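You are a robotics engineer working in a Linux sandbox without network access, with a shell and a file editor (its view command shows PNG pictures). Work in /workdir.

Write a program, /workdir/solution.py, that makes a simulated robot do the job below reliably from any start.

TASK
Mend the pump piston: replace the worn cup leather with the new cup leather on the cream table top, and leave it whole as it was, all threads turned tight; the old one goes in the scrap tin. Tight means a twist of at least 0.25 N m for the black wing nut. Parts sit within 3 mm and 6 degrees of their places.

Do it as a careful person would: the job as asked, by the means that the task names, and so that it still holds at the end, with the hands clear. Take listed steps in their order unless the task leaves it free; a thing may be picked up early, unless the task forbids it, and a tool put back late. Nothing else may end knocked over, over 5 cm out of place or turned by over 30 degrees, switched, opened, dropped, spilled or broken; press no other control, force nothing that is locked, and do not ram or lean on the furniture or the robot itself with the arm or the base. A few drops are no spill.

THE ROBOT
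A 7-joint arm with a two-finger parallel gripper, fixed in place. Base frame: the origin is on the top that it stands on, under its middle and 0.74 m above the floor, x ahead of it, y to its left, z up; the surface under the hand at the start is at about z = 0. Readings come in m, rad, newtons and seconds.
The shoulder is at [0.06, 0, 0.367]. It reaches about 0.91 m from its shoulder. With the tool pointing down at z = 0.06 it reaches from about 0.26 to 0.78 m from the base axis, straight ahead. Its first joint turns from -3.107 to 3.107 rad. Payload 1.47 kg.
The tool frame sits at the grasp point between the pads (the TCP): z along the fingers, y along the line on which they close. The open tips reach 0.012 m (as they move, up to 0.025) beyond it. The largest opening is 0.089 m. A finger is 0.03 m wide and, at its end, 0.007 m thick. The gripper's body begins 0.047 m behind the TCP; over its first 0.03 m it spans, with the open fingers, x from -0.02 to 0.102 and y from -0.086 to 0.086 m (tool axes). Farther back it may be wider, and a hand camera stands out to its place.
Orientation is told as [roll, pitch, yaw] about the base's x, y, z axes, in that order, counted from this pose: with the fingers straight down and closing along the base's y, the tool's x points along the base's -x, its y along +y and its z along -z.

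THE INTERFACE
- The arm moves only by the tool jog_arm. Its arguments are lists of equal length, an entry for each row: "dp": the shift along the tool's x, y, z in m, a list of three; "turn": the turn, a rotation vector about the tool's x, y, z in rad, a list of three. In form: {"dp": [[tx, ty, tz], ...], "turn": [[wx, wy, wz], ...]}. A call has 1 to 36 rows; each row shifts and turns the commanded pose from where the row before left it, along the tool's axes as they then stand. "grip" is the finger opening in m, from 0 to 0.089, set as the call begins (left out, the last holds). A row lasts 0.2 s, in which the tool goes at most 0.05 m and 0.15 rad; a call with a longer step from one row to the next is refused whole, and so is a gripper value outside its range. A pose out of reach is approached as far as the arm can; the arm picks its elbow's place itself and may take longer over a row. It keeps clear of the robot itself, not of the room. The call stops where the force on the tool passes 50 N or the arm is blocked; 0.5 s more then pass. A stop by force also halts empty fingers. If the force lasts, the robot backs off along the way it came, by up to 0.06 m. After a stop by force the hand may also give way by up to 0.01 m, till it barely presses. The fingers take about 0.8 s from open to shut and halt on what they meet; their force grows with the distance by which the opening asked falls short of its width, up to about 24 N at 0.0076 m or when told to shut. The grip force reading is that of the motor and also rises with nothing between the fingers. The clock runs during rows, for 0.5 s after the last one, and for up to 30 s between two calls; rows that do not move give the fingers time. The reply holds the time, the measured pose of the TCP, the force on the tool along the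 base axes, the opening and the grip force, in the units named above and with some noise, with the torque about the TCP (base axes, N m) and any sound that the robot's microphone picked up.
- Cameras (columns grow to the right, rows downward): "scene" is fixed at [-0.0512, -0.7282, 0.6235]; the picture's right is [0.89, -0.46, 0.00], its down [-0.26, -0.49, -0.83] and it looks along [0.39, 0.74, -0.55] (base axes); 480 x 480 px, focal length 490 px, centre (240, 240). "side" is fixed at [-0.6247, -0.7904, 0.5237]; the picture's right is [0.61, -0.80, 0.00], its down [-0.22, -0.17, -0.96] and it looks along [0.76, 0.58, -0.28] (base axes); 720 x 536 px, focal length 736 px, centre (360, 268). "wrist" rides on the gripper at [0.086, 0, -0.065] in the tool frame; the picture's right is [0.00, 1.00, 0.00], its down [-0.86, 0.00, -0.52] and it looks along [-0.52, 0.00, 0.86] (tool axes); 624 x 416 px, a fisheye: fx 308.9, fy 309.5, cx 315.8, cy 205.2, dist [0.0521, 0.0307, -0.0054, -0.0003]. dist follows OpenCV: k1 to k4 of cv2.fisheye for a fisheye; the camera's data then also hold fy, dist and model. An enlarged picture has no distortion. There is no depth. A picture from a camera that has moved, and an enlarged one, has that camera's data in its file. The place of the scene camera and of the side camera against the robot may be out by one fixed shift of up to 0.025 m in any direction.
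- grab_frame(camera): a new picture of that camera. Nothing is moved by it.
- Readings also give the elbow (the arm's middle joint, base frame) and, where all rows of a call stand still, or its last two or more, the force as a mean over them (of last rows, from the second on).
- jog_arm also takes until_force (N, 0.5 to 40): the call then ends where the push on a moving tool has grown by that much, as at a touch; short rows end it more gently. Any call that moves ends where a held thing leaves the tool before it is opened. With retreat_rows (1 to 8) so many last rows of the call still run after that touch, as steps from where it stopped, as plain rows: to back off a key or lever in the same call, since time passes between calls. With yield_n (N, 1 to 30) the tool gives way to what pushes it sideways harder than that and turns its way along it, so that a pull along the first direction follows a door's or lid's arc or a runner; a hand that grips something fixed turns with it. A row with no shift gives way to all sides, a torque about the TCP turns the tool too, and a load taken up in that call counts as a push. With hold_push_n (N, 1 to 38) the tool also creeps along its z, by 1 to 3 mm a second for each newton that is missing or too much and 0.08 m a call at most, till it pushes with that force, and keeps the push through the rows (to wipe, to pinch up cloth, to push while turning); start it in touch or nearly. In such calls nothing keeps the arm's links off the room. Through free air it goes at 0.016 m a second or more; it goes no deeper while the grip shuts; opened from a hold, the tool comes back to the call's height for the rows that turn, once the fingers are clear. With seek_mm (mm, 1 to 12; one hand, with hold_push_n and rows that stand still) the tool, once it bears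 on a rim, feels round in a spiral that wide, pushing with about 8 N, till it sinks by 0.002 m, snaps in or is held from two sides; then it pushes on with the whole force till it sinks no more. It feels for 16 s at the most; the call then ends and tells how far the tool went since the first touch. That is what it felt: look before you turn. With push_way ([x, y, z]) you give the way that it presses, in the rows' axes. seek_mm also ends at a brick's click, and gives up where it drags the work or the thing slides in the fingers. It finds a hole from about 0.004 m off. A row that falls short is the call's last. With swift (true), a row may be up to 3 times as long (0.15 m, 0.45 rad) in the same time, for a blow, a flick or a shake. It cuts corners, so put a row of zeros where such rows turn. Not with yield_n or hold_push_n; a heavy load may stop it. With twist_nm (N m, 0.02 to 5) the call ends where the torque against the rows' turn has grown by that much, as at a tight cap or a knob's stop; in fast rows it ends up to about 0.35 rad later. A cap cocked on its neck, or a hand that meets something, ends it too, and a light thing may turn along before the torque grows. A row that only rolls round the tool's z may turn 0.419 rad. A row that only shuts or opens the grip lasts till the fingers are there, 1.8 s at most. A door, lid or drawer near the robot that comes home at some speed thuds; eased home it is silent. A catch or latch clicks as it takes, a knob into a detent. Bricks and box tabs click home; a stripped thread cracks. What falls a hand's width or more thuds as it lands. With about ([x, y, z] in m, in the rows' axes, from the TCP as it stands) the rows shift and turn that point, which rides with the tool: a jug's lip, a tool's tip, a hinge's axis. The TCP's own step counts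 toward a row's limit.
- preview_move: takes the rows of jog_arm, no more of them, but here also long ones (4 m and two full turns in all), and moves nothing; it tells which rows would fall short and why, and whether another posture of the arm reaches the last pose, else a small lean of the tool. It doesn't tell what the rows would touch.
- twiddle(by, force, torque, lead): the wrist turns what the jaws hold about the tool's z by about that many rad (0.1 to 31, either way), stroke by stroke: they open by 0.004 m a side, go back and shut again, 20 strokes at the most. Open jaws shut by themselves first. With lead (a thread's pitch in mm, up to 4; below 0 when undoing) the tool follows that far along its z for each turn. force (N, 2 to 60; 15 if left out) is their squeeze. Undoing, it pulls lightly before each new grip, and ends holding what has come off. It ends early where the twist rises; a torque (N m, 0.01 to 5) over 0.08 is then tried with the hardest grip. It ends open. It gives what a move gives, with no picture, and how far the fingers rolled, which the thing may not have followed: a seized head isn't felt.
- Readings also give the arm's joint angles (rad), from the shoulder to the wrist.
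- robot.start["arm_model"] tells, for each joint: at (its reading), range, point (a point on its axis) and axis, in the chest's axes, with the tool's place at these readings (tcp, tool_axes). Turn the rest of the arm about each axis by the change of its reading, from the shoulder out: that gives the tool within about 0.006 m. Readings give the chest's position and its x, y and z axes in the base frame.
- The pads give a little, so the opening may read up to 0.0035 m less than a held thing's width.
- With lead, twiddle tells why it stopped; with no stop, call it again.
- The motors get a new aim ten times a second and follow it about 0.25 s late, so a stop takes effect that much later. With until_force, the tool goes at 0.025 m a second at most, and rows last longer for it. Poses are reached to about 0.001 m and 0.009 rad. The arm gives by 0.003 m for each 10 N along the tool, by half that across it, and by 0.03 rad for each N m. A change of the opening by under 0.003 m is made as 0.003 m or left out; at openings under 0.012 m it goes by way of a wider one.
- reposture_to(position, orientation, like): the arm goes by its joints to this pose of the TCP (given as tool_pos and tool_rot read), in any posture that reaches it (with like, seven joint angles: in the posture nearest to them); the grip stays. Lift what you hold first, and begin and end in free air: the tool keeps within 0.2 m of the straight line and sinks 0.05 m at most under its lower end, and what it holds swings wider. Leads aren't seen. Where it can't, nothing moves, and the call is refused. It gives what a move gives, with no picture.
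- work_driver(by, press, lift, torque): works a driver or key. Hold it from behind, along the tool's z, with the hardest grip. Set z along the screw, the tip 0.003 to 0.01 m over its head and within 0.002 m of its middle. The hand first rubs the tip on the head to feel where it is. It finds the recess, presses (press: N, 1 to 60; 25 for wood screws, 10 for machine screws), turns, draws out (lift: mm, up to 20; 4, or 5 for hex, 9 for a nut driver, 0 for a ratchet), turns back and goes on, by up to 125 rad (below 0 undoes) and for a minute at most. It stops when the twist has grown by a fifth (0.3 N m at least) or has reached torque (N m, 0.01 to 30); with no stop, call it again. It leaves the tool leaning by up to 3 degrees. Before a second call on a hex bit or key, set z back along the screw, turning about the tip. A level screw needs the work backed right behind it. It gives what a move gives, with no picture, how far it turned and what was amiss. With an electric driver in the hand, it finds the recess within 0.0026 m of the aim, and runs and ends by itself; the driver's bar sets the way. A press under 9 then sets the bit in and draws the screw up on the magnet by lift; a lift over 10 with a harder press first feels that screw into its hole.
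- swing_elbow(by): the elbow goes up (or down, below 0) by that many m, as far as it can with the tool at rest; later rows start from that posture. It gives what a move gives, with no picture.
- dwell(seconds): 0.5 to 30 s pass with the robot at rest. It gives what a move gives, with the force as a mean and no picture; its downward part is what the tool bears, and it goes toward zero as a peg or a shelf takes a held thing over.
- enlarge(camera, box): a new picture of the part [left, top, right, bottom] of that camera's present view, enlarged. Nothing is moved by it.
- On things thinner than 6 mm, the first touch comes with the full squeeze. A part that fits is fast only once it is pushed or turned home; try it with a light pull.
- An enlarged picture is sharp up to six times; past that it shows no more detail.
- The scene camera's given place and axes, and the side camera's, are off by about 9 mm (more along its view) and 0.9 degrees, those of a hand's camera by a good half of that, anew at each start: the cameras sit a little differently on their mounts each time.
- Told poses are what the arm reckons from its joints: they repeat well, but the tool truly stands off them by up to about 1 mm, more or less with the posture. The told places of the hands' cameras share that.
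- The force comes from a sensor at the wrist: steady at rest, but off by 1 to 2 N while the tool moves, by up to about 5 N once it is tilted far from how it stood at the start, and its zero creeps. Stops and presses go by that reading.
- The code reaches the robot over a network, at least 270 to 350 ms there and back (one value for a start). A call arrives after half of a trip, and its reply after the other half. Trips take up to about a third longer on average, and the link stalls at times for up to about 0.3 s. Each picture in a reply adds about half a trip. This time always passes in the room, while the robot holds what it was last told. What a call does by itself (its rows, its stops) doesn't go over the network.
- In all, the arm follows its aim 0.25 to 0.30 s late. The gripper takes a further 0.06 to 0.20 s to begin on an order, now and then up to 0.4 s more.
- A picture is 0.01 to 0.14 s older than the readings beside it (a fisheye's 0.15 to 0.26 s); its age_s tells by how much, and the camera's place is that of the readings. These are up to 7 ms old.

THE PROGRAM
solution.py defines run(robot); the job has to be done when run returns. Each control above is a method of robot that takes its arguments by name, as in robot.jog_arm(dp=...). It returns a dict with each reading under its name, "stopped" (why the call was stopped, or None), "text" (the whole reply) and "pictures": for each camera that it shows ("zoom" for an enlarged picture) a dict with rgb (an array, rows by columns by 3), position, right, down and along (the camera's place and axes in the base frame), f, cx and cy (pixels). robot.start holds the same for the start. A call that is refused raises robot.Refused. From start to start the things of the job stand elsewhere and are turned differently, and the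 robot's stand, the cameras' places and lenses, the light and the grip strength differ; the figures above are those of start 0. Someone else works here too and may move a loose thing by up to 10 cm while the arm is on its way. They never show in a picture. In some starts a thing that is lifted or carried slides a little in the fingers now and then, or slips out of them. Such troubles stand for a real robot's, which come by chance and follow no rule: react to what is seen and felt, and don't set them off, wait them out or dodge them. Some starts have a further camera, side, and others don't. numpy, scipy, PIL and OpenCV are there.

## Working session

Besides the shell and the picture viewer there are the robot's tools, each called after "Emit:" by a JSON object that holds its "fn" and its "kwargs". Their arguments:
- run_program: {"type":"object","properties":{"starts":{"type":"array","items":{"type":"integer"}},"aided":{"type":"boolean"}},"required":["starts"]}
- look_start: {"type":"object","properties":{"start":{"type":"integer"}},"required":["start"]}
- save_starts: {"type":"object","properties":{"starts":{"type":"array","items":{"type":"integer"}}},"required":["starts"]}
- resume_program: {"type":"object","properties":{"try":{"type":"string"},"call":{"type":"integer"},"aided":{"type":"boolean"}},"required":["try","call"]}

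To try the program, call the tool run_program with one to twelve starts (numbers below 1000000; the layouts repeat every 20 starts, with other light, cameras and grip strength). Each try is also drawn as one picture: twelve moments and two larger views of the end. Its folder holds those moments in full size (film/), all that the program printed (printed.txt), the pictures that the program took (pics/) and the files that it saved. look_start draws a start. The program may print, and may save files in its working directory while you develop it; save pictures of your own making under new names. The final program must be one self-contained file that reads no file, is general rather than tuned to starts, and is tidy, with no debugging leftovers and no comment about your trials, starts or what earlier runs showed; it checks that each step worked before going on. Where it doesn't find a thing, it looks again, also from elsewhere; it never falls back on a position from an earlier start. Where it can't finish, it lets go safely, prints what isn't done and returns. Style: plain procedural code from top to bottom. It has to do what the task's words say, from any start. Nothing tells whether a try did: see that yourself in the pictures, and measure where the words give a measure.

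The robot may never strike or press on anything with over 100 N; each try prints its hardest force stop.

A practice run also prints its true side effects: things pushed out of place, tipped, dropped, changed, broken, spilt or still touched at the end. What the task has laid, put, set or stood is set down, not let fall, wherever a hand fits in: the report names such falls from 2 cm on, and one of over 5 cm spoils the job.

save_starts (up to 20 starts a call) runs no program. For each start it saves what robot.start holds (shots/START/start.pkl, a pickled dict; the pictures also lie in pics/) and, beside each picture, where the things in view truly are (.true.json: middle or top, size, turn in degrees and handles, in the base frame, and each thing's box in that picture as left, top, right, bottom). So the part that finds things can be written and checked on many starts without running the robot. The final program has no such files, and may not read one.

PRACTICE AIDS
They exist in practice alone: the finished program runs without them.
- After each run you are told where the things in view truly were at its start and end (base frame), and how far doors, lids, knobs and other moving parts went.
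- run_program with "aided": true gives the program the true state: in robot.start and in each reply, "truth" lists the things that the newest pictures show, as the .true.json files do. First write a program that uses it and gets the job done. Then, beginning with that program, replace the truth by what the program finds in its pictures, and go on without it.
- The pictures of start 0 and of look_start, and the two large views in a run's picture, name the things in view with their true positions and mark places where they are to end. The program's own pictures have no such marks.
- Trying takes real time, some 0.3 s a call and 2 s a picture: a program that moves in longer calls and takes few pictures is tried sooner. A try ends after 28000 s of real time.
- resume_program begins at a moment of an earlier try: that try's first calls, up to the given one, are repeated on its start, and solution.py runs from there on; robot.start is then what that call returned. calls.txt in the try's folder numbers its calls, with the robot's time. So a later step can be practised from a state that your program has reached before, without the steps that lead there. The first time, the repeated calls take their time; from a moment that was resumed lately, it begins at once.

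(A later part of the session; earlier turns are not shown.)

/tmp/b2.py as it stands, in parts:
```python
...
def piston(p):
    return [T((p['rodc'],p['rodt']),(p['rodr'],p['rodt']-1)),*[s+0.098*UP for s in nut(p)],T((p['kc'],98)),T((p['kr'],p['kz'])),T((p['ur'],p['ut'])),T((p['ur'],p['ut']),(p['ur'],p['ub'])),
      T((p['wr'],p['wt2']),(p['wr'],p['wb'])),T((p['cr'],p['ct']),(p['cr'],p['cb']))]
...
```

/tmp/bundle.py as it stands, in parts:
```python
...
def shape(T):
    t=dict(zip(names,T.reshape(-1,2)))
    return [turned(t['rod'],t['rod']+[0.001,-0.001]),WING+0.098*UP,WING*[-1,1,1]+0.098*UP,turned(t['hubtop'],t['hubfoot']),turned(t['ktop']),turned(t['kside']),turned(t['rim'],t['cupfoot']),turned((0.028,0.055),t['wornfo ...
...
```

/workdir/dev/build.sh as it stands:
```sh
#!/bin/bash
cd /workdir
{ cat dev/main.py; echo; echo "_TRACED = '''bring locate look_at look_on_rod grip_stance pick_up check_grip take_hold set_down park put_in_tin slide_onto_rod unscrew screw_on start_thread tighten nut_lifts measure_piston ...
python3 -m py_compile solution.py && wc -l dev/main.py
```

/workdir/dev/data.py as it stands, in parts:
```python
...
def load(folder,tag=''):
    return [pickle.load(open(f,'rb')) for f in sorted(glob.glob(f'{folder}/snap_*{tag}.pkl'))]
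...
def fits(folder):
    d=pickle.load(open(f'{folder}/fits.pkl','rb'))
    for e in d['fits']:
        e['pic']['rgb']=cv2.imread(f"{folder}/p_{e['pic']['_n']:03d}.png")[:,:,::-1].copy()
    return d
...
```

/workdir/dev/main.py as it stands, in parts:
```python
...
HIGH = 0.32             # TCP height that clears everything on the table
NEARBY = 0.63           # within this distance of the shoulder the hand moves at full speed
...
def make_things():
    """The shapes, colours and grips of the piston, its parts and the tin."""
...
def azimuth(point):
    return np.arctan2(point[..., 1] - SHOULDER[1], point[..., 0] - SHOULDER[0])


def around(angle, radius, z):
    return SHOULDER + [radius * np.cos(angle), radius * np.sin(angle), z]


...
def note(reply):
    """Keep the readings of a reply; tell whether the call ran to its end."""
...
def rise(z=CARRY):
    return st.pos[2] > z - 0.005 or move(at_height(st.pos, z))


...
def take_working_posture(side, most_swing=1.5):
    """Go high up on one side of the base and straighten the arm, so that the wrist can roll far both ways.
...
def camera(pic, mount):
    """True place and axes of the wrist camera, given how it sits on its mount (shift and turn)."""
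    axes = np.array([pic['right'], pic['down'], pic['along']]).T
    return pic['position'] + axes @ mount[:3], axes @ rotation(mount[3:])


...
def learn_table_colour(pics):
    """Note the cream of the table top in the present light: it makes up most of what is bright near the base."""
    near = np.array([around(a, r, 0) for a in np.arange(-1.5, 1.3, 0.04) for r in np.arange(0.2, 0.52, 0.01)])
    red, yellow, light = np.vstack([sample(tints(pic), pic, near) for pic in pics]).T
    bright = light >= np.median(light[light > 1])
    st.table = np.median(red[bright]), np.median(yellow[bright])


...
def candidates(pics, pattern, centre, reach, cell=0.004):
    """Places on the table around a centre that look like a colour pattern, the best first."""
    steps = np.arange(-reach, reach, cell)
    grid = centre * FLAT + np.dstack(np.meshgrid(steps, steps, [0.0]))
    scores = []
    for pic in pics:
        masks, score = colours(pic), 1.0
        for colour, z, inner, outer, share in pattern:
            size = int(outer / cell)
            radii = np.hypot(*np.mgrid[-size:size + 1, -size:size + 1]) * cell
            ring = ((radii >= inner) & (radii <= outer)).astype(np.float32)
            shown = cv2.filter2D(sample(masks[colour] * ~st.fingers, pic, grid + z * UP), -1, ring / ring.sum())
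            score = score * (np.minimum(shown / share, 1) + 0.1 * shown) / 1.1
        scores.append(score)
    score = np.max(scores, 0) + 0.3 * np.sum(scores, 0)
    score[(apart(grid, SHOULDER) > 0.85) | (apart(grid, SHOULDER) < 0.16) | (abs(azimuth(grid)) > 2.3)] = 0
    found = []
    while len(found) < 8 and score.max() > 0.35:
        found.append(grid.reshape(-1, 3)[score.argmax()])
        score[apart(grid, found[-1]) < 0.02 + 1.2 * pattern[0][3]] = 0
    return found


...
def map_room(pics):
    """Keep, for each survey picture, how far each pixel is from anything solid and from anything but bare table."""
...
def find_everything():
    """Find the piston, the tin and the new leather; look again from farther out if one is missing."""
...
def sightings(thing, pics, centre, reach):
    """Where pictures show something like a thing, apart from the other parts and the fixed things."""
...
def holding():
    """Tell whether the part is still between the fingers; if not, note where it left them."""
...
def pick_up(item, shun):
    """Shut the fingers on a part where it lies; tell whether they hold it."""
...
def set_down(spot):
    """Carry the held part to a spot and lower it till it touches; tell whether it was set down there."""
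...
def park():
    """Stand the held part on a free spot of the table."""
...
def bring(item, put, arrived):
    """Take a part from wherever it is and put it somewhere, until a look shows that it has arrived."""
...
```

Emit:
{"fn": "run_program", "kwargs": {"starts": [354,314,334,403,407,405,408,410,401,404,352,358], "aided": true}}

```text
start 354: the program ran to its end; ended at 985 s after 426 calls; force stops 0; side effects: none; picture: runs/051_start354/film.png
truly, at the start (base frame, m): valve cage middle [0.629, -0.078, 0.028], turned -45.0 degrees; cup leather middle [0.812, -0.117, 0.008], turned -83.0 degrees; brass spacer middle [0.629, -0.078, 0.057], turned -45.0 degrees; cup leather middle [0.629, -0.078, 0.077], turned -45.0 degrees; iron keeper middle [0.629, -0.078, 0.086], turned -45.0 degrees; black wing nut middle [0.629, -0.078, 0.108], turned -45.0 degrees; worn cup leather middle [0.629, -0.078, 0.048], turned -45.0 degrees; scrap tin top [0.325, 0.162, 0.004], turned -16.0 degrees
truly, at the end (base frame, m): valve cage middle [0.629, -0.078, 0.028], turned -45.0 degrees; cup leather middle [0.63, -0.078, 0.047], turned -155.0 degrees; brass spacer middle [0.63, -0.078, 0.057], turned -46.0 degrees; cup leather middle [0.629, -0.077, 0.077], turned -19.0 degrees; iron keeper middle [0.629, -0.077, 0.086], turned -53.0 degrees; black wing nut middle [0.629, -0.078, 0.108], turned -126.0 degrees; worn cup leather middle [0.325, 0.163, 0.012], turned 104.0 degrees; scrap tin top [0.325, 0.162, 0.004], turned -16.0 degrees; pump piston leaflet middle [0.647, 0.21, 0.133], turned -32.0 degrees
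far 0.825 True
The piston is mended.
t 984.4

start 314: the program ran to its end; ended at 862 s after 365 calls; force stops 0; side effects: none; picture: runs/051_start314/film.png
truly, at the start (base frame, m): valve cage middle [0.629, -0.078, 0.028], turned -45.0 degrees; cup leather middle [0.812, -0.117, 0.008], turned -83.0 degrees; brass spacer middle [0.629, -0.078, 0.057], turned -45.0 degrees; cup leather middle [0.629, -0.078, 0.077], turned -45.0 degrees; iron keeper middle [0.629, -0.078, 0.086], turned -45.0 degrees; black wing nut middle [0.629, -0.078, 0.108], turned -45.0 degrees; worn cup leather middle [0.629, -0.078, 0.048], turned -45.0 degrees; scrap tin top [0.325, 0.162, 0.004], turned -16.0 degrees
truly, at the end (base frame, m): valve cage middle [0.629, -0.078, 0.028], turned -45.0 degrees; cup leather middle [0.63, -0.078, 0.047], turned -155.0 degrees; brass spacer middle [0.63, -0.078, 0.057], turned -47.0 degrees; cup leather middle [0.629, -0.077, 0.077], turned -43.0 degrees; iron keeper middle [0.63, -0.078, 0.086], turned -46.0 degrees; black wing nut middle [0.629, -0.078, 0.108], turned 53.0 degrees; worn cup leather middle [0.326, 0.162, 0.012], turned 104.0 degrees; scrap tin top [0.325, 0.162, 0.004], turned -16.0 degrees; pump piston leaflet middle [0.647, 0.21, 0.133], turned -32.0 degrees
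far 0.825 True
The piston is mended.
t 861.4

start 334: the program ran to its end; ended at 836 s after 362 calls; force stops 0; side effects: none; picture: runs/051_start334/film.png
truly, at the start (base frame, m): valve cage middle [0.629, -0.078, 0.028], turned -45.0 degrees; cup leather middle [0.812, -0.117, 0.008], turned -83.0 degrees; brass spacer middle [0.629, -0.078, 0.057], turned -45.0 degrees; cup leather middle [0.629, -0.078, 0.077], turned -45.0 degrees; iron keeper middle [0.629, -0.078, 0.086], turned -45.0 degrees; black wing nut middle [0.629, -0.078, 0.108], turned -45.0 degrees; worn cup leather middle [0.629, -0.078, 0.048], turned -45.0 degrees; scrap tin top [0.325, 0.162, 0.004], turned -16.0 degrees; scrap tin middle [0.325, 0.162, 0.018], turned -16.0 degrees; pump piston leaflet middle [0.647, 0.21, 0.133], turned -32.0 degrees; pump handle middle [0.258, 0.449, 0.012], turned -45.0 degrees
truly, at the end (base frame, m): valve cage middle [0.629, -0.078, 0.028], turned -45.0 degrees; cup leather middle [0.63, -0.078, 0.047], turned -33.0 degrees; brass spacer middle [0.63, -0.078, 0.057], turned -45.0 degrees; cup leather middle [0.63, -0.078, 0.077], turned -43.0 degrees; iron keeper middle [0.629, -0.077, 0.086], turned -107.0 degrees; black wing nut middle [0.629, -0.078, 0.108], turned 49.0 degrees; worn cup leather middle [0.327, 0.163, 0.012], turned 103.0 degrees; scrap tin top [0.325, 0.162, 0.004], turned -16.0 degrees; pump piston leaflet middle [0.647, 0.21, 0.133], turned -32.0 degrees
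far 0.855 False
The piston is mended.
t 835.4

start 403: the program ran to its end; ended at 726 s after 358 calls; force stops 0; side effects: gal spacer on the floor; picture: runs/051_start403/film.png
truly, at the start (base frame, m): valve cage middle [0.39, -0.1, 0.028], turned -90.0 degrees; cup leather middle [0.288, -0.109, 0.008], turned -36.0 degrees; brass spacer middle [0.39, -0.1, 0.057], turned -90.0 degrees; cup leather middle [0.39, -0.1, 0.077], turned -90.0 degrees; iron keeper middle [0.39, -0.1, 0.086], turned -90.0 degrees; black wing nut middle [0.39, -0.1, 0.108], turned -90.0 degrees; worn cup leather middle [0.39, -0.1, 0.048], turned -90.0 degrees; scrap tin top [0.335, 0.213, 0.004], turned -63.0 degrees; tallow pot middle [0.39, -0.53, 0.031], turned -90.0 degrees
truly, at the end (base frame, m): valve cage middle [0.39, -0.1, 0.028], turned -90.0 degrees; cup leather middle [0.39, -0.099, 0.048], turned -5.0 degrees; brass spacer middle [-2.359, -1.613, -0.727], turned -155.0 degrees; cup leather middle [0.422, -0.292, 0.008], turned 30.0 degrees; iron keeper middle [0.227, -0.235, 0.012], turned 84.0 degrees; black wing nut middle [0.425, 0.055, 0.01], turned 65.0 degrees; worn cup leather middle [0.336, 0.214, 0.012], turned 68.0 degrees; scrap tin top [0.335, 0.213, 0.004], turned -63.0 degrees; pump piston leaflet middle [0.602, -0.066, 0.133], turned -106.0 degrees; scrap tin middle [0.335, 0.213, 0.018], turned -63.0 degrees
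Stopped: the brass spacer was not found. Not done: brass spacer fitted; upper leather fitted; iron keeper fitted; wing nut screwed on tight
t 726.3

start 407: the program ran to its end; ended at 1033 s after 452 calls; force stops 0; side effects: none; picture: runs/051_start407/film.png
truly, at the start (base frame, m): valve cage middle [0.34, 0.35, 0.028], turned -90.0 degrees; cup leather middle [0.347, 0.252, 0.008], turned 12.0 degrees; brass spacer middle [0.34, 0.35, 0.057], turned -90.0 degrees; cup leather middle [0.34, 0.35, 0.077], turned -90.0 degrees; iron keeper middle [0.34, 0.35, 0.086], turned -90.0 degrees; black wing nut middle [0.34, 0.35, 0.108], turned -90.0 degrees; worn cup leather middle [0.34, 0.35, 0.048], turned -90.0 degrees; scrap tin top [0.225, 0.621, 0.004], turned -96.0 degrees; tallow pot middle [0.34, -0.08, 0.031], turned -90.0 degrees
truly, at the end (base frame, m): valve cage middle [0.34, 0.35, 0.028], turned -90.0 degrees; cup leather middle [0.34, 0.349, 0.047], turned 67.0 degrees; brass spacer middle [0.34, 0.351, 0.057], turned 84.0 degrees; cup leather middle [0.34, 0.35, 0.077], turned -93.0 degrees; iron keeper middle [0.34, 0.351, 0.086], turned -86.0 degrees; black wing nut middle [0.34, 0.35, 0.108], turned -64.0 degrees; worn cup leather middle [0.224, 0.622, 0.012], turned -39.0 degrees; scrap tin top [0.225, 0.62, 0.004], turned -96.0 degrees; pump piston leaflet middle [0.576, 0.419, 0.133], turned -87.0 degrees; scrap tin middle [0.225, 0.62, 0.018], turned -96.0 degrees
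The piston is mended.
t 1032.6

start 405: the program ran to its end; ended at 1217 s after 533 calls; force stops 0; side effects: none; picture: runs/051_start405/film.png
truly, at the start (base frame, m): valve cage middle [0.34, 0.35, 0.028], turned -90.0 degrees; cup leather middle [0.245, 0.155, 0.008], turned -36.0 degrees; brass spacer middle [0.34, 0.35, 0.057], turned -90.0 degrees; cup leather middle [0.34, 0.35, 0.077], turned -90.0 degrees; iron keeper middle [0.34, 0.35, 0.086], turned -90.0 degrees; black wing nut middle [0.34, 0.35, 0.108], turned -90.0 degrees; worn cup leather middle [0.34, 0.35, 0.048], turned -90.0 degrees; scrap tin top [0.332, 0.659, 0.004], turned -92.0 degrees; pump piston leaflet middle [0.552, 0.405, 0.133], turned -102.0 degrees
truly, at the end (base frame, m): valve cage middle [0.34, 0.35, 0.028], turned -90.0 degrees; cup leather middle [0.34, 0.35, 0.047], turned 49.0 degrees; brass spacer middle [0.34, 0.35, 0.057], turned -88.0 degrees; cup leather middle [0.34, 0.351, 0.077], turned -94.0 degrees; iron keeper middle [0.34, 0.351, 0.086], turned 70.0 degrees; black wing nut middle [0.34, 0.35, 0.108], turned 99.0 degrees; worn cup leather middle [0.332, 0.659, 0.012], turned -31.0 degrees; scrap tin top [0.332, 0.659, 0.004], turned -92.0 degrees; pump piston leaflet middle [0.552, 0.405, 0.133], turned -102.0 degrees; scrap tin middle [0.332, 0.659, 0.018], turned -92.0 degrees
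The piston is mended.
t 1216.9

start 408: the program ran to its end; ended at 811 s after 355 calls; force stops 0; side effects: none; picture: runs/051_start408/film.png
truly, at the start (base frame, m): valve cage middle [0.29, -0.15, 0.028], turned -90.0 degrees; cup leather middle [0.153, -0.319, 0.008], turned -43.0 degrees; brass spacer middle [0.29, -0.15, 0.057], turned -90.0 degrees; cup leather middle [0.29, -0.15, 0.077], turned -90.0 degrees; iron keeper middle [0.29, -0.15, 0.086], turned -90.0 degrees; black wing nut middle [0.29, -0.15, 0.108], turned -90.0 degrees; worn cup leather middle [0.29, -0.15, 0.048], turned -90.0 degrees; scrap tin top [0.289, 0.106, 0.004], turned -86.0 degrees; tallow pot middle [0.29, -0.58, 0.031], turned -90.0 degrees; pump barrel middle [0.59, -0.55, 0.13], turned -90.0 degrees
truly, at the end (base frame, m): valve cage middle [0.29, -0.15, 0.028], turned -90.0 degrees; cup leather middle [0.291, -0.15, 0.048], turned -91.0 degrees; brass spacer middle [0.29, -0.149, 0.057], turned -121.0 degrees; cup leather middle [0.291, -0.15, 0.078], turned -99.0 degrees; iron keeper middle [0.124, -0.044, 0.012], turned 155.0 degrees; black wing nut middle [0.287, -0.318, 0.01], turned -77.0 degrees; worn cup leather middle [0.289, 0.106, 0.012], turned 68.0 degrees; scrap tin top [0.289, 0.106, 0.004], turned -86.0 degrees; pump piston leaflet middle [0.518, -0.076, 0.133], turned -73.0 degrees; scrap tin middle [0.289, 0.106, 0.018], turned -86.0 degrees
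Stopped: the iron keeper was not found. Not done: iron keeper fitted; wing nut screwed on tight
t 811.3

start 410: the program ran to its end; ended at 545 s after 269 calls; force stops 0; side effects: none; picture: runs/051_start410/film.png
truly, at the start (base frame, m): valve cage middle [0.4, -0.39, 0.028], turned -180.0 degrees; cup leather middle [0.3, -0.366, 0.008], turned 83.0 degrees; brass spacer middle [0.4, -0.39, 0.057], turned -180.0 degrees; cup leather middle [0.4, -0.39, 0.077], turned -180.0 degrees; iron keeper middle [0.4, -0.39, 0.086], turned -180.0 degrees; black wing nut middle [0.4, -0.39, 0.108], turned -180.0 degrees; worn cup leather middle [0.4, -0.39, 0.048], turned -180.0 degrees; scrap tin top [0.633, -0.266, 0.004], turned -155.0 degrees
truly, at the end (base frame, m): valve cage middle [0.4, -0.39, 0.028], turned 180.0 degrees; cup leather middle [0.4, -0.389, 0.048], turned 121.0 degrees; brass spacer middle [0.994, -0.421, 0.023], turned 170.0 degrees; cup leather middle [0.181, -0.434, 0.008], turned -115.0 degrees; iron keeper middle [0.239, -0.253, 0.012], turned -97.0 degrees; black wing nut middle [0.371, -0.236, 0.01], turned 120.0 degrees; worn cup leather middle [0.653, -0.26, 0.012], turned -71.0 degrees; scrap tin top [0.662, -0.251, 0.004], turned -138.0 degrees; pump piston leaflet middle [0.491, -0.628, 0.133], turned 177.0 degrees; scrap tin middle [0.662, -0.251, 0.018], turned -138.0 degrees
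Stopped: the brass spacer was not found. Not done: brass spacer fitted; upper leather fitted; iron keeper fitted; wing nut screwed on tight
t 545.3

start 401: the program ran to its end; ended at 787 s after 372 calls; force stops 0; side effects: none; picture: runs/051_start401/film.png
truly, at the start (base frame, m): valve cage middle [0.29, -0.2, 0.028], turned -90.0 degrees; cup leather middle [0.156, -0.181, 0.008], turned -114.0 degrees; brass spacer middle [0.29, -0.2, 0.057], turned -90.0 degrees; cup leather middle [0.29, -0.2, 0.077], turned -90.0 degrees; iron keeper middle [0.29, -0.2, 0.086], turned -90.0 degrees; black wing nut middle [0.29, -0.2, 0.108], turned -90.0 degrees; worn cup leather middle [0.29, -0.2, 0.048], turned -90.0 degrees; scrap tin top [0.312, 0.019, 0.004], turned -96.0 degrees; pump piston leaflet middle [0.542, -0.155, 0.133], turned -87.0 degrees
truly, at the end (base frame, m): valve cage middle [0.29, -0.2, 0.028], turned -90.0 degrees; cup leather middle [0.29, -0.2, 0.047], turned -147.0 degrees; brass spacer middle [0.29, -0.201, 0.057], turned 50.0 degrees; cup leather middle [0.291, -0.2, 0.077], turned 175.0 degrees; iron keeper middle [0.291, -0.2, 0.086], turned -87.0 degrees; black wing nut middle [0.29, -0.2, 0.108], turned 8.0 degrees; worn cup leather middle [0.311, 0.019, 0.012], turned 61.0 degrees; scrap tin top [0.312, 0.019, 0.004], turned -96.0 degrees; pump piston leaflet middle [0.546, -0.154, 0.133], turned -86.0 degrees; scrap tin middle [0.312, 0.019, 0.018], turned -96.0 degrees
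The piston is mended.
t 786.5

start 404: the program ran to its end; ended at 916 s after 425 calls; force stops 0; side effects: none; picture: runs/051_start404/film.png
truly, at the start (base frame, m): valve cage middle [0.34, -0.1, 0.028], turned -90.0 degrees; cup leather middle [0.251, -0.095, 0.008], turned 167.0 degrees; brass spacer middle [0.34, -0.1, 0.057], turned -90.0 degrees; cup leather middle [0.34, -0.1, 0.077], turned -90.0 degrees; iron keeper middle [0.34, -0.1, 0.086], turned -90.0 degrees; black wing nut middle [0.34, -0.1, 0.108], turned -90.0 degrees; worn cup leather middle [0.34, -0.1, 0.048], turned -90.0 degrees; scrap tin top [0.289, 0.232, 0.004], turned -130.0 degrees; pump piston leaflet middle [0.608, -0.133, 0.133], turned -85.0 degrees
truly, at the end (base frame, m): valve cage middle [0.34, -0.1, 0.028], turned -90.0 degrees; cup leather middle [0.339, -0.1, 0.047], turned -148.0 degrees; brass spacer middle [0.341, -0.1, 0.057], turned -51.0 degrees; cup leather middle [0.34, -0.1, 0.077], turned -90.0 degrees; iron keeper middle [0.34, -0.1, 0.086], turned 145.0 degrees; black wing nut middle [0.34, -0.1, 0.108], turned 29.0 degrees; worn cup leather middle [0.289, 0.232, 0.012], turned 5.0 degrees; scrap tin top [0.289, 0.232, 0.004], turned -130.0 degrees; pump piston leaflet middle [0.614, -0.132, 0.133], turned -86.0 degrees
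The piston is mended.
t 916.0

start 352: the program ran to its end; ended at 830 s after 381 calls; force stops 0; side effects: none; picture: runs/051_start352/film.png
truly, at the start (base frame, m): valve cage middle [0.3, -0.39, 0.028], turned -180.0 degrees; cup leather middle [0.357, -0.48, 0.008], turned -62.0 degrees; brass spacer middle [0.3, -0.39, 0.057], turned -180.0 degrees; cup leather middle [0.3, -0.39, 0.077], turned -180.0 degrees; iron keeper middle [0.3, -0.39, 0.086], turned -180.0 degrees; black wing nut middle [0.3, -0.39, 0.108], turned -180.0 degrees; worn cup leather middle [0.3, -0.39, 0.048], turned -180.0 degrees; scrap tin top [0.592, -0.356, 0.004], turned 151.0 degrees; scrap tin middle [0.592, -0.356, 0.018], turned 151.0 degrees
truly, at the end (base frame, m): valve cage middle [0.3, -0.39, 0.028], turned 180.0 degrees; cup leather middle [0.3, -0.39, 0.047], turned 79.0 degrees; brass spacer middle [0.299, -0.39, 0.057], turned 180.0 degrees; cup leather middle [0.301, -0.39, 0.077], turned -46.0 degrees; iron keeper middle [0.299, -0.39, 0.086], turned 180.0 degrees; black wing nut middle [0.3, -0.39, 0.108], turned -173.0 degrees; worn cup leather middle [0.592, -0.356, 0.012], turned -126.0 degrees; scrap tin top [0.592, -0.356, 0.004], turned 151.0 degrees; pump piston leaflet middle [0.505, -0.656, 0.133], turned -179.0 degrees; scrap tin middle [0.592, -0.356, 0.018], turned 151.0 degrees
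The piston is mended.
t 829.4

start 358: the program ran to its end; ended at 398 s after 181 calls; force stops 0; side effects: none; picture: runs/051_start358/film.png
truly, at the start (base frame, m): valve cage middle [0.35, -0.34, 0.028], turned -180.0 degrees; cup leather middle [0.235, -0.097, 0.008], turned -2.0 degrees; brass spacer middle [0.35, -0.34, 0.057], turned -180.0 degrees; cup leather middle [0.35, -0.34, 0.077], turned -180.0 degrees; iron keeper middle [0.35, -0.34, 0.086], turned -180.0 degrees; black wing nut middle [0.35, -0.34, 0.108], turned -180.0 degrees; worn cup leather middle [0.35, -0.34, 0.048], turned -180.0 degrees; scrap tin top [0.678, -0.26, 0.004], turned -151.0 degrees
truly, at the end (base frame, m): valve cage middle [0.35, -0.34, 0.028], turned 180.0 degrees; cup leather middle [0.235, -0.097, 0.008], turned -2.0 degrees; brass spacer middle [0.188, 0.014, 0.023], turned -87.0 degrees; cup leather middle [0.498, -0.298, 0.008], turned -75.0 degrees; iron keeper middle [0.178, -0.369, 0.012], turned -78.0 degrees; black wing nut middle [0.375, -0.192, 0.01], turned 126.0 degrees; worn cup leather middle [0.35, -0.34, 0.048], turned 161.0 degrees; scrap tin top [0.678, -0.26, 0.004], turned -151.0 degrees; pump piston leaflet middle [0.486, -0.605, 0.133], turned -169.0 degrees
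Stopped: the brass spacer was not found. Not done: brass spacer taken off; worn leather put in the scrap tin; new leather fitted; brass spacer fitted; upper leather fitted; iron keeper fitted; wing nut screwed on tight
t 398.3
```

```bash
cd /workdir; python3 dev/brief.py 051_start334 26 60 | cut -c1-220; echo; python3 dev/brief.py 051_start354 0 999 | grep -A32 "bring \['new" | cut -c1-200; echo;  python3 dev/brief.py 051_start334 0 999 | grep -A22 "bring \['new" | cut -c1-200
```

```text
FIT #31 [0.3258, 0.1625, 0.0175] tilt 0.00 ang 2.873 score 0.91 (scrap tin, [0.325, 0.162, 0.018], -16.0, 0)
FIT #33 [0.8121, -0.117, 0.0075] tilt 0.00 ang 0.000 score 0.91 (cup leather, [0.812, -0.117, 0.008], -83.0, 0)
<grip_stance [0.2956, 0.75, 6.045]
<take_hold True foot [-0.0065, -0.0002, 0.0251] lean 0.752
<pick_up True
>set_down [[0.8989, -0.1652, 0.0]]
#47 13 {uf4} [0.885 -0.1635 0.0378] [-0.001 0.752 2.95] F [-0.2 0.1 0.2] w 0.0495 q [-0.2 1.7 -0.0 0.4 0.0 0.3 -0.0]  out of reach approached as far as the arm can: row 9 (row 9: the arm is stretched; short by 0.006 m an
#48 9 {uf4} [0.8837 -0.1628 0.0345] [-0.001 0.752 2.948] F [0.0 -0.1 0.3] w 0.0495 q [-0.2 1.7 -0.0 0.5 0.0 0.2 -0.0]  out of reach approached as far as the arm can: row 3 (row 3: the arm is stretched; short by 0.004 m a
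#49 15 {uf4} [0.8821 -0.1623 0.0306] [-0.001 0.752 2.95] F [-0.1 0.0 0.7] w 0.0495 q [-0.2 1.7 -0.0 0.5 0.0 0.2 -0.0]  out of reach approached as far as the arm can: row 5 (row 5: the arm is stretched; short by 0.003 m a
<set_down False
>bring ['wing nut', 'park', 'parked']
FIT #52 [0.6302, -0.0773, 0.1062] tilt 0.00 ang 2.372 score 0.52 (black wing nut, [0.629, -0.078, 0.108], -45.0, 0)
<look_on_rod True
<take_hold True foot [0.0004, 0.0001, 0.0186] lean -0.002

>bring ['new leather', 'fit_on_rod', 'seated']
FIT #251 [0.8692, -0.1604, 0.0075] tilt 0.00 ang 0.000 score 0.88 (cup leather, [0.869, -0.16, 0.008], -111.0, 0)
<grip_stance [-0.1957, 0.6, 4.8]
<take_hold True foot [-0.0057, -0.0005, 0.0257] lean 0.593
<pick_up True
>slide_onto_rod [0.04, -1.707]
FIT #258 [0.6299, -0.0742, 0.1553] tilt 0.59 ang 0.025 score 0.74 (cup leather, [0.63, -0.073, 0.154], 164.0, 34)
<check_grip True foot [-0.0038, 0.0002, 0.0251] lean 0.568
<slide_onto_rod False
>set_down [[0.3665, -0.0463, 0.0]]
#262 13 {uf4} [0.3577 -0.051 0.0318] [-0.004 0.573 -2.545] F [-1.0 1.1 0.7] w 0.0499 q [0.1 0.4 -0.4 2.7 2.1 0.7 -3.0] STOP row 11: touch
<set_down True
FIT #266 [0.3661, -0.0456, 0.0075] tilt 0.00 ang 0.000 score 0.87 (cup leather, [0.366, -0.045, 0.008], -66.0, 0)
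<grip_stance [-0.1479, 0.0, 0.0]
<take_hold True foot [0.0, -0.0005, 0.0226] lean -0.002
<pick_up True
>slide_onto_rod [0.04, -1.707]
FIT #273 [0.6302, -0.0792, 0.1576] tilt 0.00 ang 0.006 score 0.79 (cup leather, [0.63, -0.078, 0.157], -154.0, 0)
<check_grip True foot [0.0005, 0.0001, 0.0218] lean -0.008
#276 18 {uf4} [0.6299 -0.0776 0.1422] [-0.002 -0.009 1.437] F [-1.1 0.4 0.2] w 0.0499 q [-0.6 0.7 0.5 1.8 -0.4 0.8 1.8] STOP row 3: touch
#277 17 {uf4} [0.6301 -0.0776 0.1425] [-0.002 -0.01 1.437] F [-0.8 0.0 0.2] w 0.0499 q [-0.6 0.7 0.5 1.8 -0.4 0.8 1.8] STOP row 2: touch
#278 3 {hold_push_n: 7 seek_mm: 4} [0.6292 -0.0788 0.0701] [0.0 -0.01 1.433] F [-1.0 0.17 1.92] w 0.0499 q [-0.5 0.8 0.4 1.8 -0.5 0.7 1.9] STOP row 3: it sank and bears again or is held from two sides
#279 2 {uf4} [0.6293 -0.0787 0.0701] [0.0 -0.01 1.433] F [-0.7 0.1 0.4] w 0.0499 q [-0.5 0.8 0.4 1.8 -0.5 0.7 1.9] STOP row 2: touch
<slide_onto_rod True
FIT #283 [0.6295, -0.0789, 0.0478] tilt 0.00 ang 0.000 score 0.74 (cup leather, [0.63, -0.078, 0.048], -155.0, 0)
<look_on_rod True
>bring ['brass spacer', 'fit_on_rod', 'seated']
FIT #285 [0.465, -0.2774, 0.013] tilt 0.00 ang 0.000 score 0.82 (brass spacer, [0.465, -0.277, 0.013], 18.0, 0)
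<grip_stance [-0.6005, 0.0, 0.0]
<take_hold True foot [0.0001, -0.0001, 0.0238] lean 0.005
<pick_up True
>slide_onto_rod [0.044, -1.707]
FIT #294 [0.6298, -0.0775, 0.1557] tilt 0.00 ang 0.005 score 0.85 (brass spacer, [0.63, -0.077, 0.156], -45.0, 0)

>bring ['new leather', 'fit_on_rod', 'seated']
FIT #205 [0.796, -0.1333, 0.0075] tilt 0.00 ang 0.000 score 0.06 (cup leather, [0.717, -0.008, 0.008], -22.0, 0)
<look_at False
<sightings [[0.7181, -0.007, 0.0]]
FIT #209 [0.7169, -0.0085, 0.0075] tilt 0.00 ang 0.000 score 0.91 (cup leather, [0.717, -0.008, 0.008], -22.0, 0)
<grip_stance [-1.5129, 0.0, 0.15]
<take_hold True foot [0.0003, 0.0011, 0.0231] lean 0.000
<pick_up True
>slide_onto_rod [0.04, -1.7069]
FIT #216 [0.6309, -0.0777, 0.1568] tilt 0.01 ang -0.008 score 0.76 (cup leather, [0.631, -0.078, 0.157], -33.0, 0)
<check_grip True foot [-0.0002, -0.0003, 0.0235] lean 0.008
#219 18 {uf4} [0.6298 -0.0775 0.1424] [0.0 0.012 1.435] F [0.0 0.3 0.2] w 0.0505 q [0.1 0.6 -0.3 1.8 0.2 0.8 1.4] STOP row 4: touch
#220 17 {uf4} [0.6299 -0.0771 0.1211] [0.0 0.012 1.435] F [0.3 0.3 1.0] w 0.0505 q [0.1 0.6 -0.3 1.8 0.2 0.7 1.4] STOP row 7: touch
#221 12 {uf4} [0.6297 -0.077 0.1208] [0.0 0.012 1.435] F [-0.1 0.2 0.3] w 0.0505 q [0.1 0.7 -0.3 1.8 0.2 0.7 1.4] STOP row 2: touch
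#222 3 {hold_push_n: 7 seek_mm: 4} [0.6293 -0.0778 0.0701] [0.002 0.003 1.436] F [-0.31 0.39 3.18] w 0.0505 q [0.1 0.8 -0.3 1.8 0.3 0.6 1.4] STOP row 3: it sank and bears again or is held from two sid
#223 2 {uf4} [0.6296 -0.0779 0.0701] [0.0 0.003 1.436] F [0.1 0.2 1.0] w 0.0505 q [0.1 0.8 -0.3 1.8 0.3 0.6 1.4] STOP row 2: touch
<slide_onto_rod True
FIT #227 [0.6297, -0.0786, 0.0484] tilt 0.00 ang 0.000 score 0.75 (cup leather, [0.629, -0.078, 0.048], -33.0, 0)
<look_on_rod True
>bring ['brass spacer', 'fit_on_rod', 'seated']
FIT #229 [0.4667, -0.3081, 0.013] tilt 0.00 ang 0.000 score 0.90 (brass spacer, [0.466, -0.308, 0.013], 15.0, 0)
<grip_stance [-0.6483, 0.0, 0.0]
<take_hold True foot [0.0003, 0.0002, 0.0241] lean -0.009
```

```bash
cd /workdir && python3 dev/brief.py 051_start358 140 181 | cut -c1-200; ls runs/051_start358/p_1[4-8]* | xargs -n1 basename | tr '\n' ' '; echo; python3 dev/brief.py 051_start408 300 355 | cut -c1-200;  ls runs/051_start408/p_3* | xargs -n1 basename | tr '\n' ' '; ls runs/051_start408/film
```

```text
<take_hold True foot [-0.0003, -0.0002, 0.0239] lean 0.000
<pick_up True
FUMBLE brass spacer 0.010010927620943948
FIT #147 [0.3428, -0.3457, 0.0665] tilt 0.00 ang 0.000 score 0.47 (worn cup leather, [0.35, -0.34, 0.048], 161.0, 0)
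<look_on_rod False
<look_at False
<sightings []
FIT #151 [0.3591, -0.3523, 0.0743] tilt 0.00 ang 0.000 score 0.64 (worn cup leather, [0.35, -0.34, 0.048], 161.0, 0)
<look_on_rod False
<look_at False
<sightings [[0.22, 0.016, 0.0]]
FIT #164 [0.1902, 0.0155, 0.0259] tilt 1.20 ang 1.669 score 0.42 (brass spacer, [0.188, 0.014, 0.023], -87.0, 90)
<look_at False
<sightings []
FIT #179 [0.3427, -0.3458, 0.0671] tilt 0.00 ang 0.000 score 0.47 (worn cup leather, [0.35, -0.34, 0.048], 161.0, 0)
<look_on_rod False
<look_at False
<stop_safely None
p_147.png p_149.png p_151.png p_154.png p_156.png p_158.png p_160.png p_162.png p_164.png p_167.png p_169.png p_171.png p_173.png p_175.png p_177.png p_179.png 
FIT #303 [0.2904, -0.1495, 0.0777] tilt 0.00 ang 0.000 score 0.82 (cup leather, [0.29, -0.15, 0.078], -99.0, 0)
<look_on_rod True
>bring ['iron keeper', 'fit_on_rod', 'seated']
FIT #305 [0.416, -0.3663, 0.012] tilt 0.00 ang 0.000 score 0.72 (iron keeper, [0.416, -0.368, 0.012], -151.0, 180)
<grip_stance [-0.7996, 0.0, 0.0249]
<take_hold True foot [0.0002, 0.0003, 0.0249] lean -0.005
<pick_up True
>slide_onto_rod [0.074, -2.1476]
FUMBLE iron keeper 0.011849597282098652
<slide_onto_rod False
FIT #315 [0.2833, -0.1606, 0.1001] tilt 0.00 ang 0.000 score 0.64 (cup leather, [0.291, -0.15, 0.078], -99.0, 0)
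<look_on_rod False
<look_at False
<sightings [[0.4119, -0.0355, 0.0]]
FIT #319 [0.4212, -0.0436, 0.0251] tilt 1.35 ang 1.863 score 0.50 (valve cage, [0.29, -0.15, 0.028], -90.0, 0)
<look_at False
FIT #321 [0.2834, -0.1608, 0.1002] tilt 0.00 ang 0.000 score 0.63 (cup leather, [0.291, -0.15, 0.078], -99.0, 0)
<look_on_rod False
<look_at False
<sightings [[0.5, 0.296, 0.0]]
FIT #334 [0.5121, 0.308, 0.012] tilt 0.00 ang 0.000 score 0.05 (pump handle, [0.4, 0.485, 0.012], -90.0, 0)
<look_at False
<sightings [[0.66, -0.292, 0.0], [0.588, -0.456, 0.0]]
FIT #349 [0.6599, -0.2808, 0.012] tilt 0.00 ang 0.000 score 0.07 (pump barrel, [0.59, -0.55, 0.13], -90.0, 0)
<look_at False
FIT #351 [0.5809, -0.4633, 0.012] tilt 0.00 ang 0.000 score 0.07 (pump barrel, [0.59, -0.55, 0.13], -90.0, 0)
<look_at False
FIT #353 [0.2834, -0.161, 0.0994] tilt 0.00 ang 0.000 score 0.60 (cup leather, [0.291, -0.15, 0.078], -99.0, 0)
<look_on_rod False
<look_at False
<stop_safely None
p_303.png p_305.png p_315.png p_317.png p_319.png p_321.png p_324.png p_326.png p_328.png p_330.png p_332.png p_334.png p_337.png p_339.png p_341.png p_343.png p_345.png p_347.png p_349.png p_351.png p_353.png 00_0s.png
01_27s.png
02_66s.png
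03_95s.png
04_120s.png
05_177s.png
06_229s.png
07_327s.png
08_417s.png
09_515s.png
10_719s.png
11_811s.png
```

```bash
cd /workdir && python3 - <<'E'
import cv2,numpy as np
L=lambda r,n: cv2.resize(cv2.imread(f'runs/{r}/p_{n:03d}.png'),(624,416))
cv2.imwrite('/tmp/m.png',np.vstack([np.hstack([L('051_start358',158),L('051_start358',164)]),np.hstack([L('051_start408',326),L('051_start408',328)])]))
E
```

```text
(no output)
```

View /tmp/m.png

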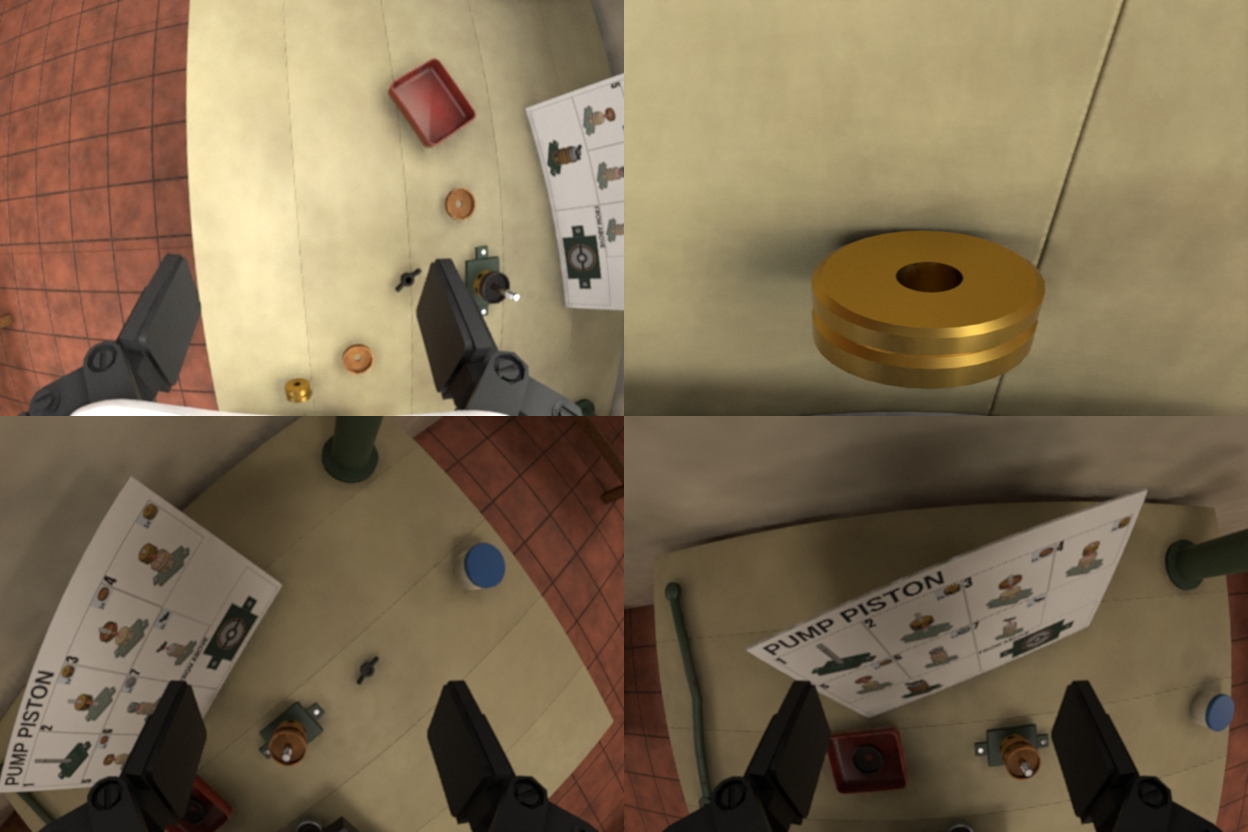

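```bash
cd /workdir && grep -h "FIT" runs/05[01]_*/log.txt | grep "iron keeper" | grep "0.012\] tilt 0.00" | awk '{print $NF, $11}' | sort | awk '{a[$1]=a[$1]" "$2} END{for(k in a) print k,a[k]}' | cut -c1-400; grep "FIT.*0.012\] tilt 0.00.*iron keeper" runs/051_start40[18]/log.txt runs/051_start358/log.txt | cut -c1-170
```

```text
16)  0.41 0.46
19)  0.41
180)  0.66 0.70 0.72 0.72 0.74 0.79 0.80 0.81 0.81 0.81
90)  0.11 0.13 0.15 0.16
0)  0.65 0.65 0.70 0.71 0.72 0.72 0.72 0.73 0.73 0.74 0.74 0.74 0.74 0.74 0.75 0.75 0.75 0.76 0.76 0.76 0.77 0.77 0.78 0.78 0.78 0.78 0.80 0.80 0.84 0.87 0.89 0.89 0.90
runs/051_start401/log.txt:      FIT #125 [0.1801, -0.3073, 0.012] tilt 0.00 ang 0.000 score 0.74 ('iron keeper', [0.18, -0.307, 0.012], -26.0, 0)
runs/051_start401/log.txt:      FIT #284 [0.1799, -0.3072, 0.012] tilt 0.00 ang 0.000 score 0.76 ('iron keeper', [0.18, -0.307, 0.012], -26.0, 0)
runs/051_start408/log.txt:      FIT #129 [0.2689, -0.2191, 0.012] tilt 0.00 ang 0.000 score 0.41 ('iron keeper', [0.27, -0.222, 0.018], -135.0, 16)
runs/051_start408/log.txt:      FIT #135 [0.2678, -0.2201, 0.012] tilt 0.00 ang 0.000 score 0.46 ('iron keeper', [0.27, -0.222, 0.018], -135.0, 16)
runs/051_start408/log.txt:      FIT #154 [0.1687, -0.4816, 0.012] tilt 0.00 ang 0.000 score 0.16 ('iron keeper', [0.17, -0.482, 0.023], -167.0, 90)
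runs/051_start408/log.txt:      FIT #173 [0.4212, -0.5051, 0.012] tilt 0.00 ang 0.000 score 0.81 ('iron keeper', [0.421, -0.506, 0.012], -159.0, 180)
runs/051_start408/log.txt:      FIT #187 [0.4161, -0.3667, 0.012] tilt 0.00 ang 0.000 score 0.79 ('iron keeper', [0.416, -0.368, 0.012], -151.0, 180)
runs/051_start408/log.txt:      FIT #305 [0.416, -0.3663, 0.012] tilt 0.00 ang 0.000 score 0.72 ('iron keeper', [0.416, -0.368, 0.012], -151.0, 180)
runs/051_start358/log.txt:      FIT #120 [0.2033, -0.3631, 0.012] tilt 0.00 ang 0.000 score 0.72 ('iron keeper', [0.202, -0.362, 0.012], -114.0, 0)
```

```bash
cd /workdir && python3 - <<'E'
import cv2,numpy as np
def L(r,n):
    im=cv2.imread(f'runs/{r}/p_{n:03d}.png'); h,w=im.shape[:2]; s=min(h,w)//3
    im=cv2.resize(im[h//2-s:h//2+s,w//2-s:w//2+s],(420,420)); return np.clip(im*1.5,0,255).astype(np.uint8)
cv2.imwrite('/tmp/m.png',np.hstack([L('051_start408',305),L('051_start401',284),L('051_start408',154)]))
E
```

```text
(no output)
```

View /tmp/m.png

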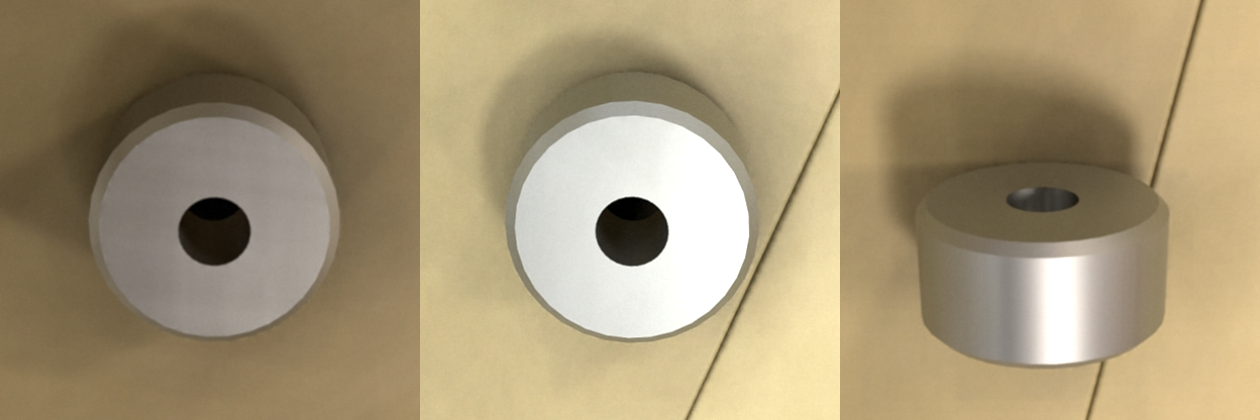

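```bash
cd /workdir && sed -i 's/(apart(grid, SHOULDER) < 0.16)/(apart(grid, SHOULDER) < 0.11)/' dev/main.py && cat > /tmp/t7.py <<'E'
"""First sightings of piston, tin, new leather in all logged runs: v11 against the present program."""
import sys,glob,pickle,cv2,numpy as np; sys.path.insert(0,'/workdir/dev')
import main, main_v11
from multiprocessing import Pool
def one(run):
    cv2.setNumThreads(1); out=[]
    d=pickle.load(open(f'{run}/fits.pkl','rb'))
    pics=[dict(e['pic'],rgb=cv2.imread(f"{run}/p_{e['pic']['_n']:03d}.png")[:,:,::-1].copy()) for e in d['fits'] if 'out' not in e][:5]
    for m in (main_v11,main):
        st=m.st; st.hand,st.bad_spots,st.mount,st.rod=None,[],d['mount'],d['rod']
        m.make_things(); m.learn_table_colour(pics); m.map_room(pics)
        for item in (st.nut,st.keeper,st.upper,st.spacer,st.worn): item.place=st.rod+item.seat*m.UP
        for thing in (st.tin,st.new): thing.place=m.sightings(thing,pics,m.SHOULDER,0.86)[0]
        out.append((np.r_[m.candidates(pics,st.piston.pattern,m.SHOULDER,0.86)[0],st.tin.place,st.new.place],[len(m.sightings(t,pics,m.SHOULDER,0.86)) for t in st.parts]))
    return abs(out[0][0]-out[1][0]).max(),out[0][1],out[1][1]
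R=Pool(6).map(one,sorted(glob.glob('runs/04[4568]_*')+glob.glob('runs/05[01]_*')))
print(len(R),max(r[0] for r in R),np.mean([r[1] for r in R],0).round(2),np.mean([r[2] for r in R],0).round(2))
E
python3 /tmp/t7.py
cat > dev/harness8.py <<'E'

# ================= practice only: stand the new leather close to the base and fetch it back =================
def _go(robot):
    global grip_stance, landing
    st.robot, st.hand, st.mount, st.bad_spots, st.explored = robot, None, np.zeros(6), [], NEARBY
    note(robot.start)
    eye, axes = camera(robot.start['pictures']['wrist'], st.mount)
    st.camera_shift, st.camera_axes = (eye - st.pos) @ st.axes, st.axes.T @ axes
    make_things(); take_working_posture(azimuth(st.pos)); find_everything()
    keep = grip_stance, landing
    new = st.new
    for r in (0.145, 0.13, 0.115):
        bring(new, park, parked)
        grip_stance = lambda item, shun: (azimuth(item.place), -0.45, 5)
        landing = lambda spot: (azimuth(spot), -0.45, 0)
        ok = pick_up(new, []); rise()
        print(r, 'pick', ok, 'set down', holding() and set_down(around(0.1, r, 0)))
        grip_stance, landing = keep
        if holding(): park()
        else: new.place, new.fallen = around(0.0, 0.4, 0), True
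    bring(new, park, parked)
    rise(HIGH)
_run = _go
E
dev/build.sh && cat dev/harness8.py >> solution.py && python3 -m py_compile solution.py
```

```text
68 0.0 [2.54 2.47 4.12 0.29 3.21 5.12] [2.53 2.46 4.12 0.31 2.24 5.12]
1176 dev/main.py
```

Emit:
{"fn": "run_program", "kwargs": {"starts": [358,410], "aided": true}}

```text
start 358: the program ran to its end; ended at 393 s after 169 calls; force stops 0; side effects: none; picture: runs/052_start358/film.png
truly, at the start (base frame, m): valve cage middle [0.35, -0.34, 0.028], turned -180.0 degrees; cup leather middle [0.235, -0.097, 0.008], turned -2.0 degrees; brass spacer middle [0.35, -0.34, 0.057], turned -180.0 degrees; cup leather middle [0.35, -0.34, 0.077], turned -180.0 degrees; iron keeper middle [0.35, -0.34, 0.086], turned -180.0 degrees; black wing nut middle [0.35, -0.34, 0.108], turned -180.0 degrees; worn cup leather middle [0.35, -0.34, 0.048], turned -180.0 degrees; scrap tin top [0.678, -0.26, 0.004], turned -151.0 degrees
truly, at the end (base frame, m): valve cage middle [0.35, -0.34, 0.028], turned -180.0 degrees; cup leather middle [0.374, -0.192, 0.008], turned -20.0 degrees; brass spacer middle [0.35, -0.34, 0.057], turned -180.0 degrees; cup leather middle [0.35, -0.34, 0.077], turned -180.0 degrees; iron keeper middle [0.35, -0.34, 0.086], turned -180.0 degrees; black wing nut middle [0.35, -0.34, 0.108], turned -180.0 degrees; worn cup leather middle [0.35, -0.34, 0.048], turned -180.0 degrees; scrap tin top [0.678, -0.26, 0.004], turned -151.0 degrees; scrap tin middle [0.678, -0.26, 0.018], turned -151.0 degrees
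0.145 pick True set down True
0.13 pick True set down True
0.115 pick True set down True
t 393.3

start 410: the program ran to its end; ended at 347 s after 156 calls; force stops 0; side effects: none; picture: runs/052_start410/film.png
truly, at the start (base frame, m): valve cage middle [0.4, -0.39, 0.028], turned -180.0 degrees; cup leather middle [0.3, -0.366, 0.008], turned 83.0 degrees; brass spacer middle [0.4, -0.39, 0.057], turned -180.0 degrees; cup leather middle [0.4, -0.39, 0.077], turned -180.0 degrees; iron keeper middle [0.4, -0.39, 0.086], turned -180.0 degrees; black wing nut middle [0.4, -0.39, 0.108], turned -180.0 degrees; worn cup leather middle [0.4, -0.39, 0.048], turned -180.0 degrees; scrap tin top [0.633, -0.266, 0.004], turned -155.0 degrees
truly, at the end (base frame, m): valve cage middle [0.4, -0.39, 0.028], turned -180.0 degrees; cup leather middle [0.371, -0.236, 0.008], turned -139.0 degrees; brass spacer middle [0.4, -0.39, 0.057], turned -180.0 degrees; cup leather middle [0.4, -0.39, 0.077], turned -180.0 degrees; iron keeper middle [0.4, -0.39, 0.086], turned -180.0 degrees; black wing nut middle [0.4, -0.39, 0.108], turned -180.0 degrees; worn cup leather middle [0.4, -0.39, 0.048], turned -180.0 degrees; scrap tin top [0.633, -0.266, 0.004], turned -155.0 degrees; scrap tin middle [0.633, -0.266, 0.018], turned -155.0 degrees
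0.145 pick True set down True
0.13 pick True set down True
0.115 pick True set down True
t 347.3
```

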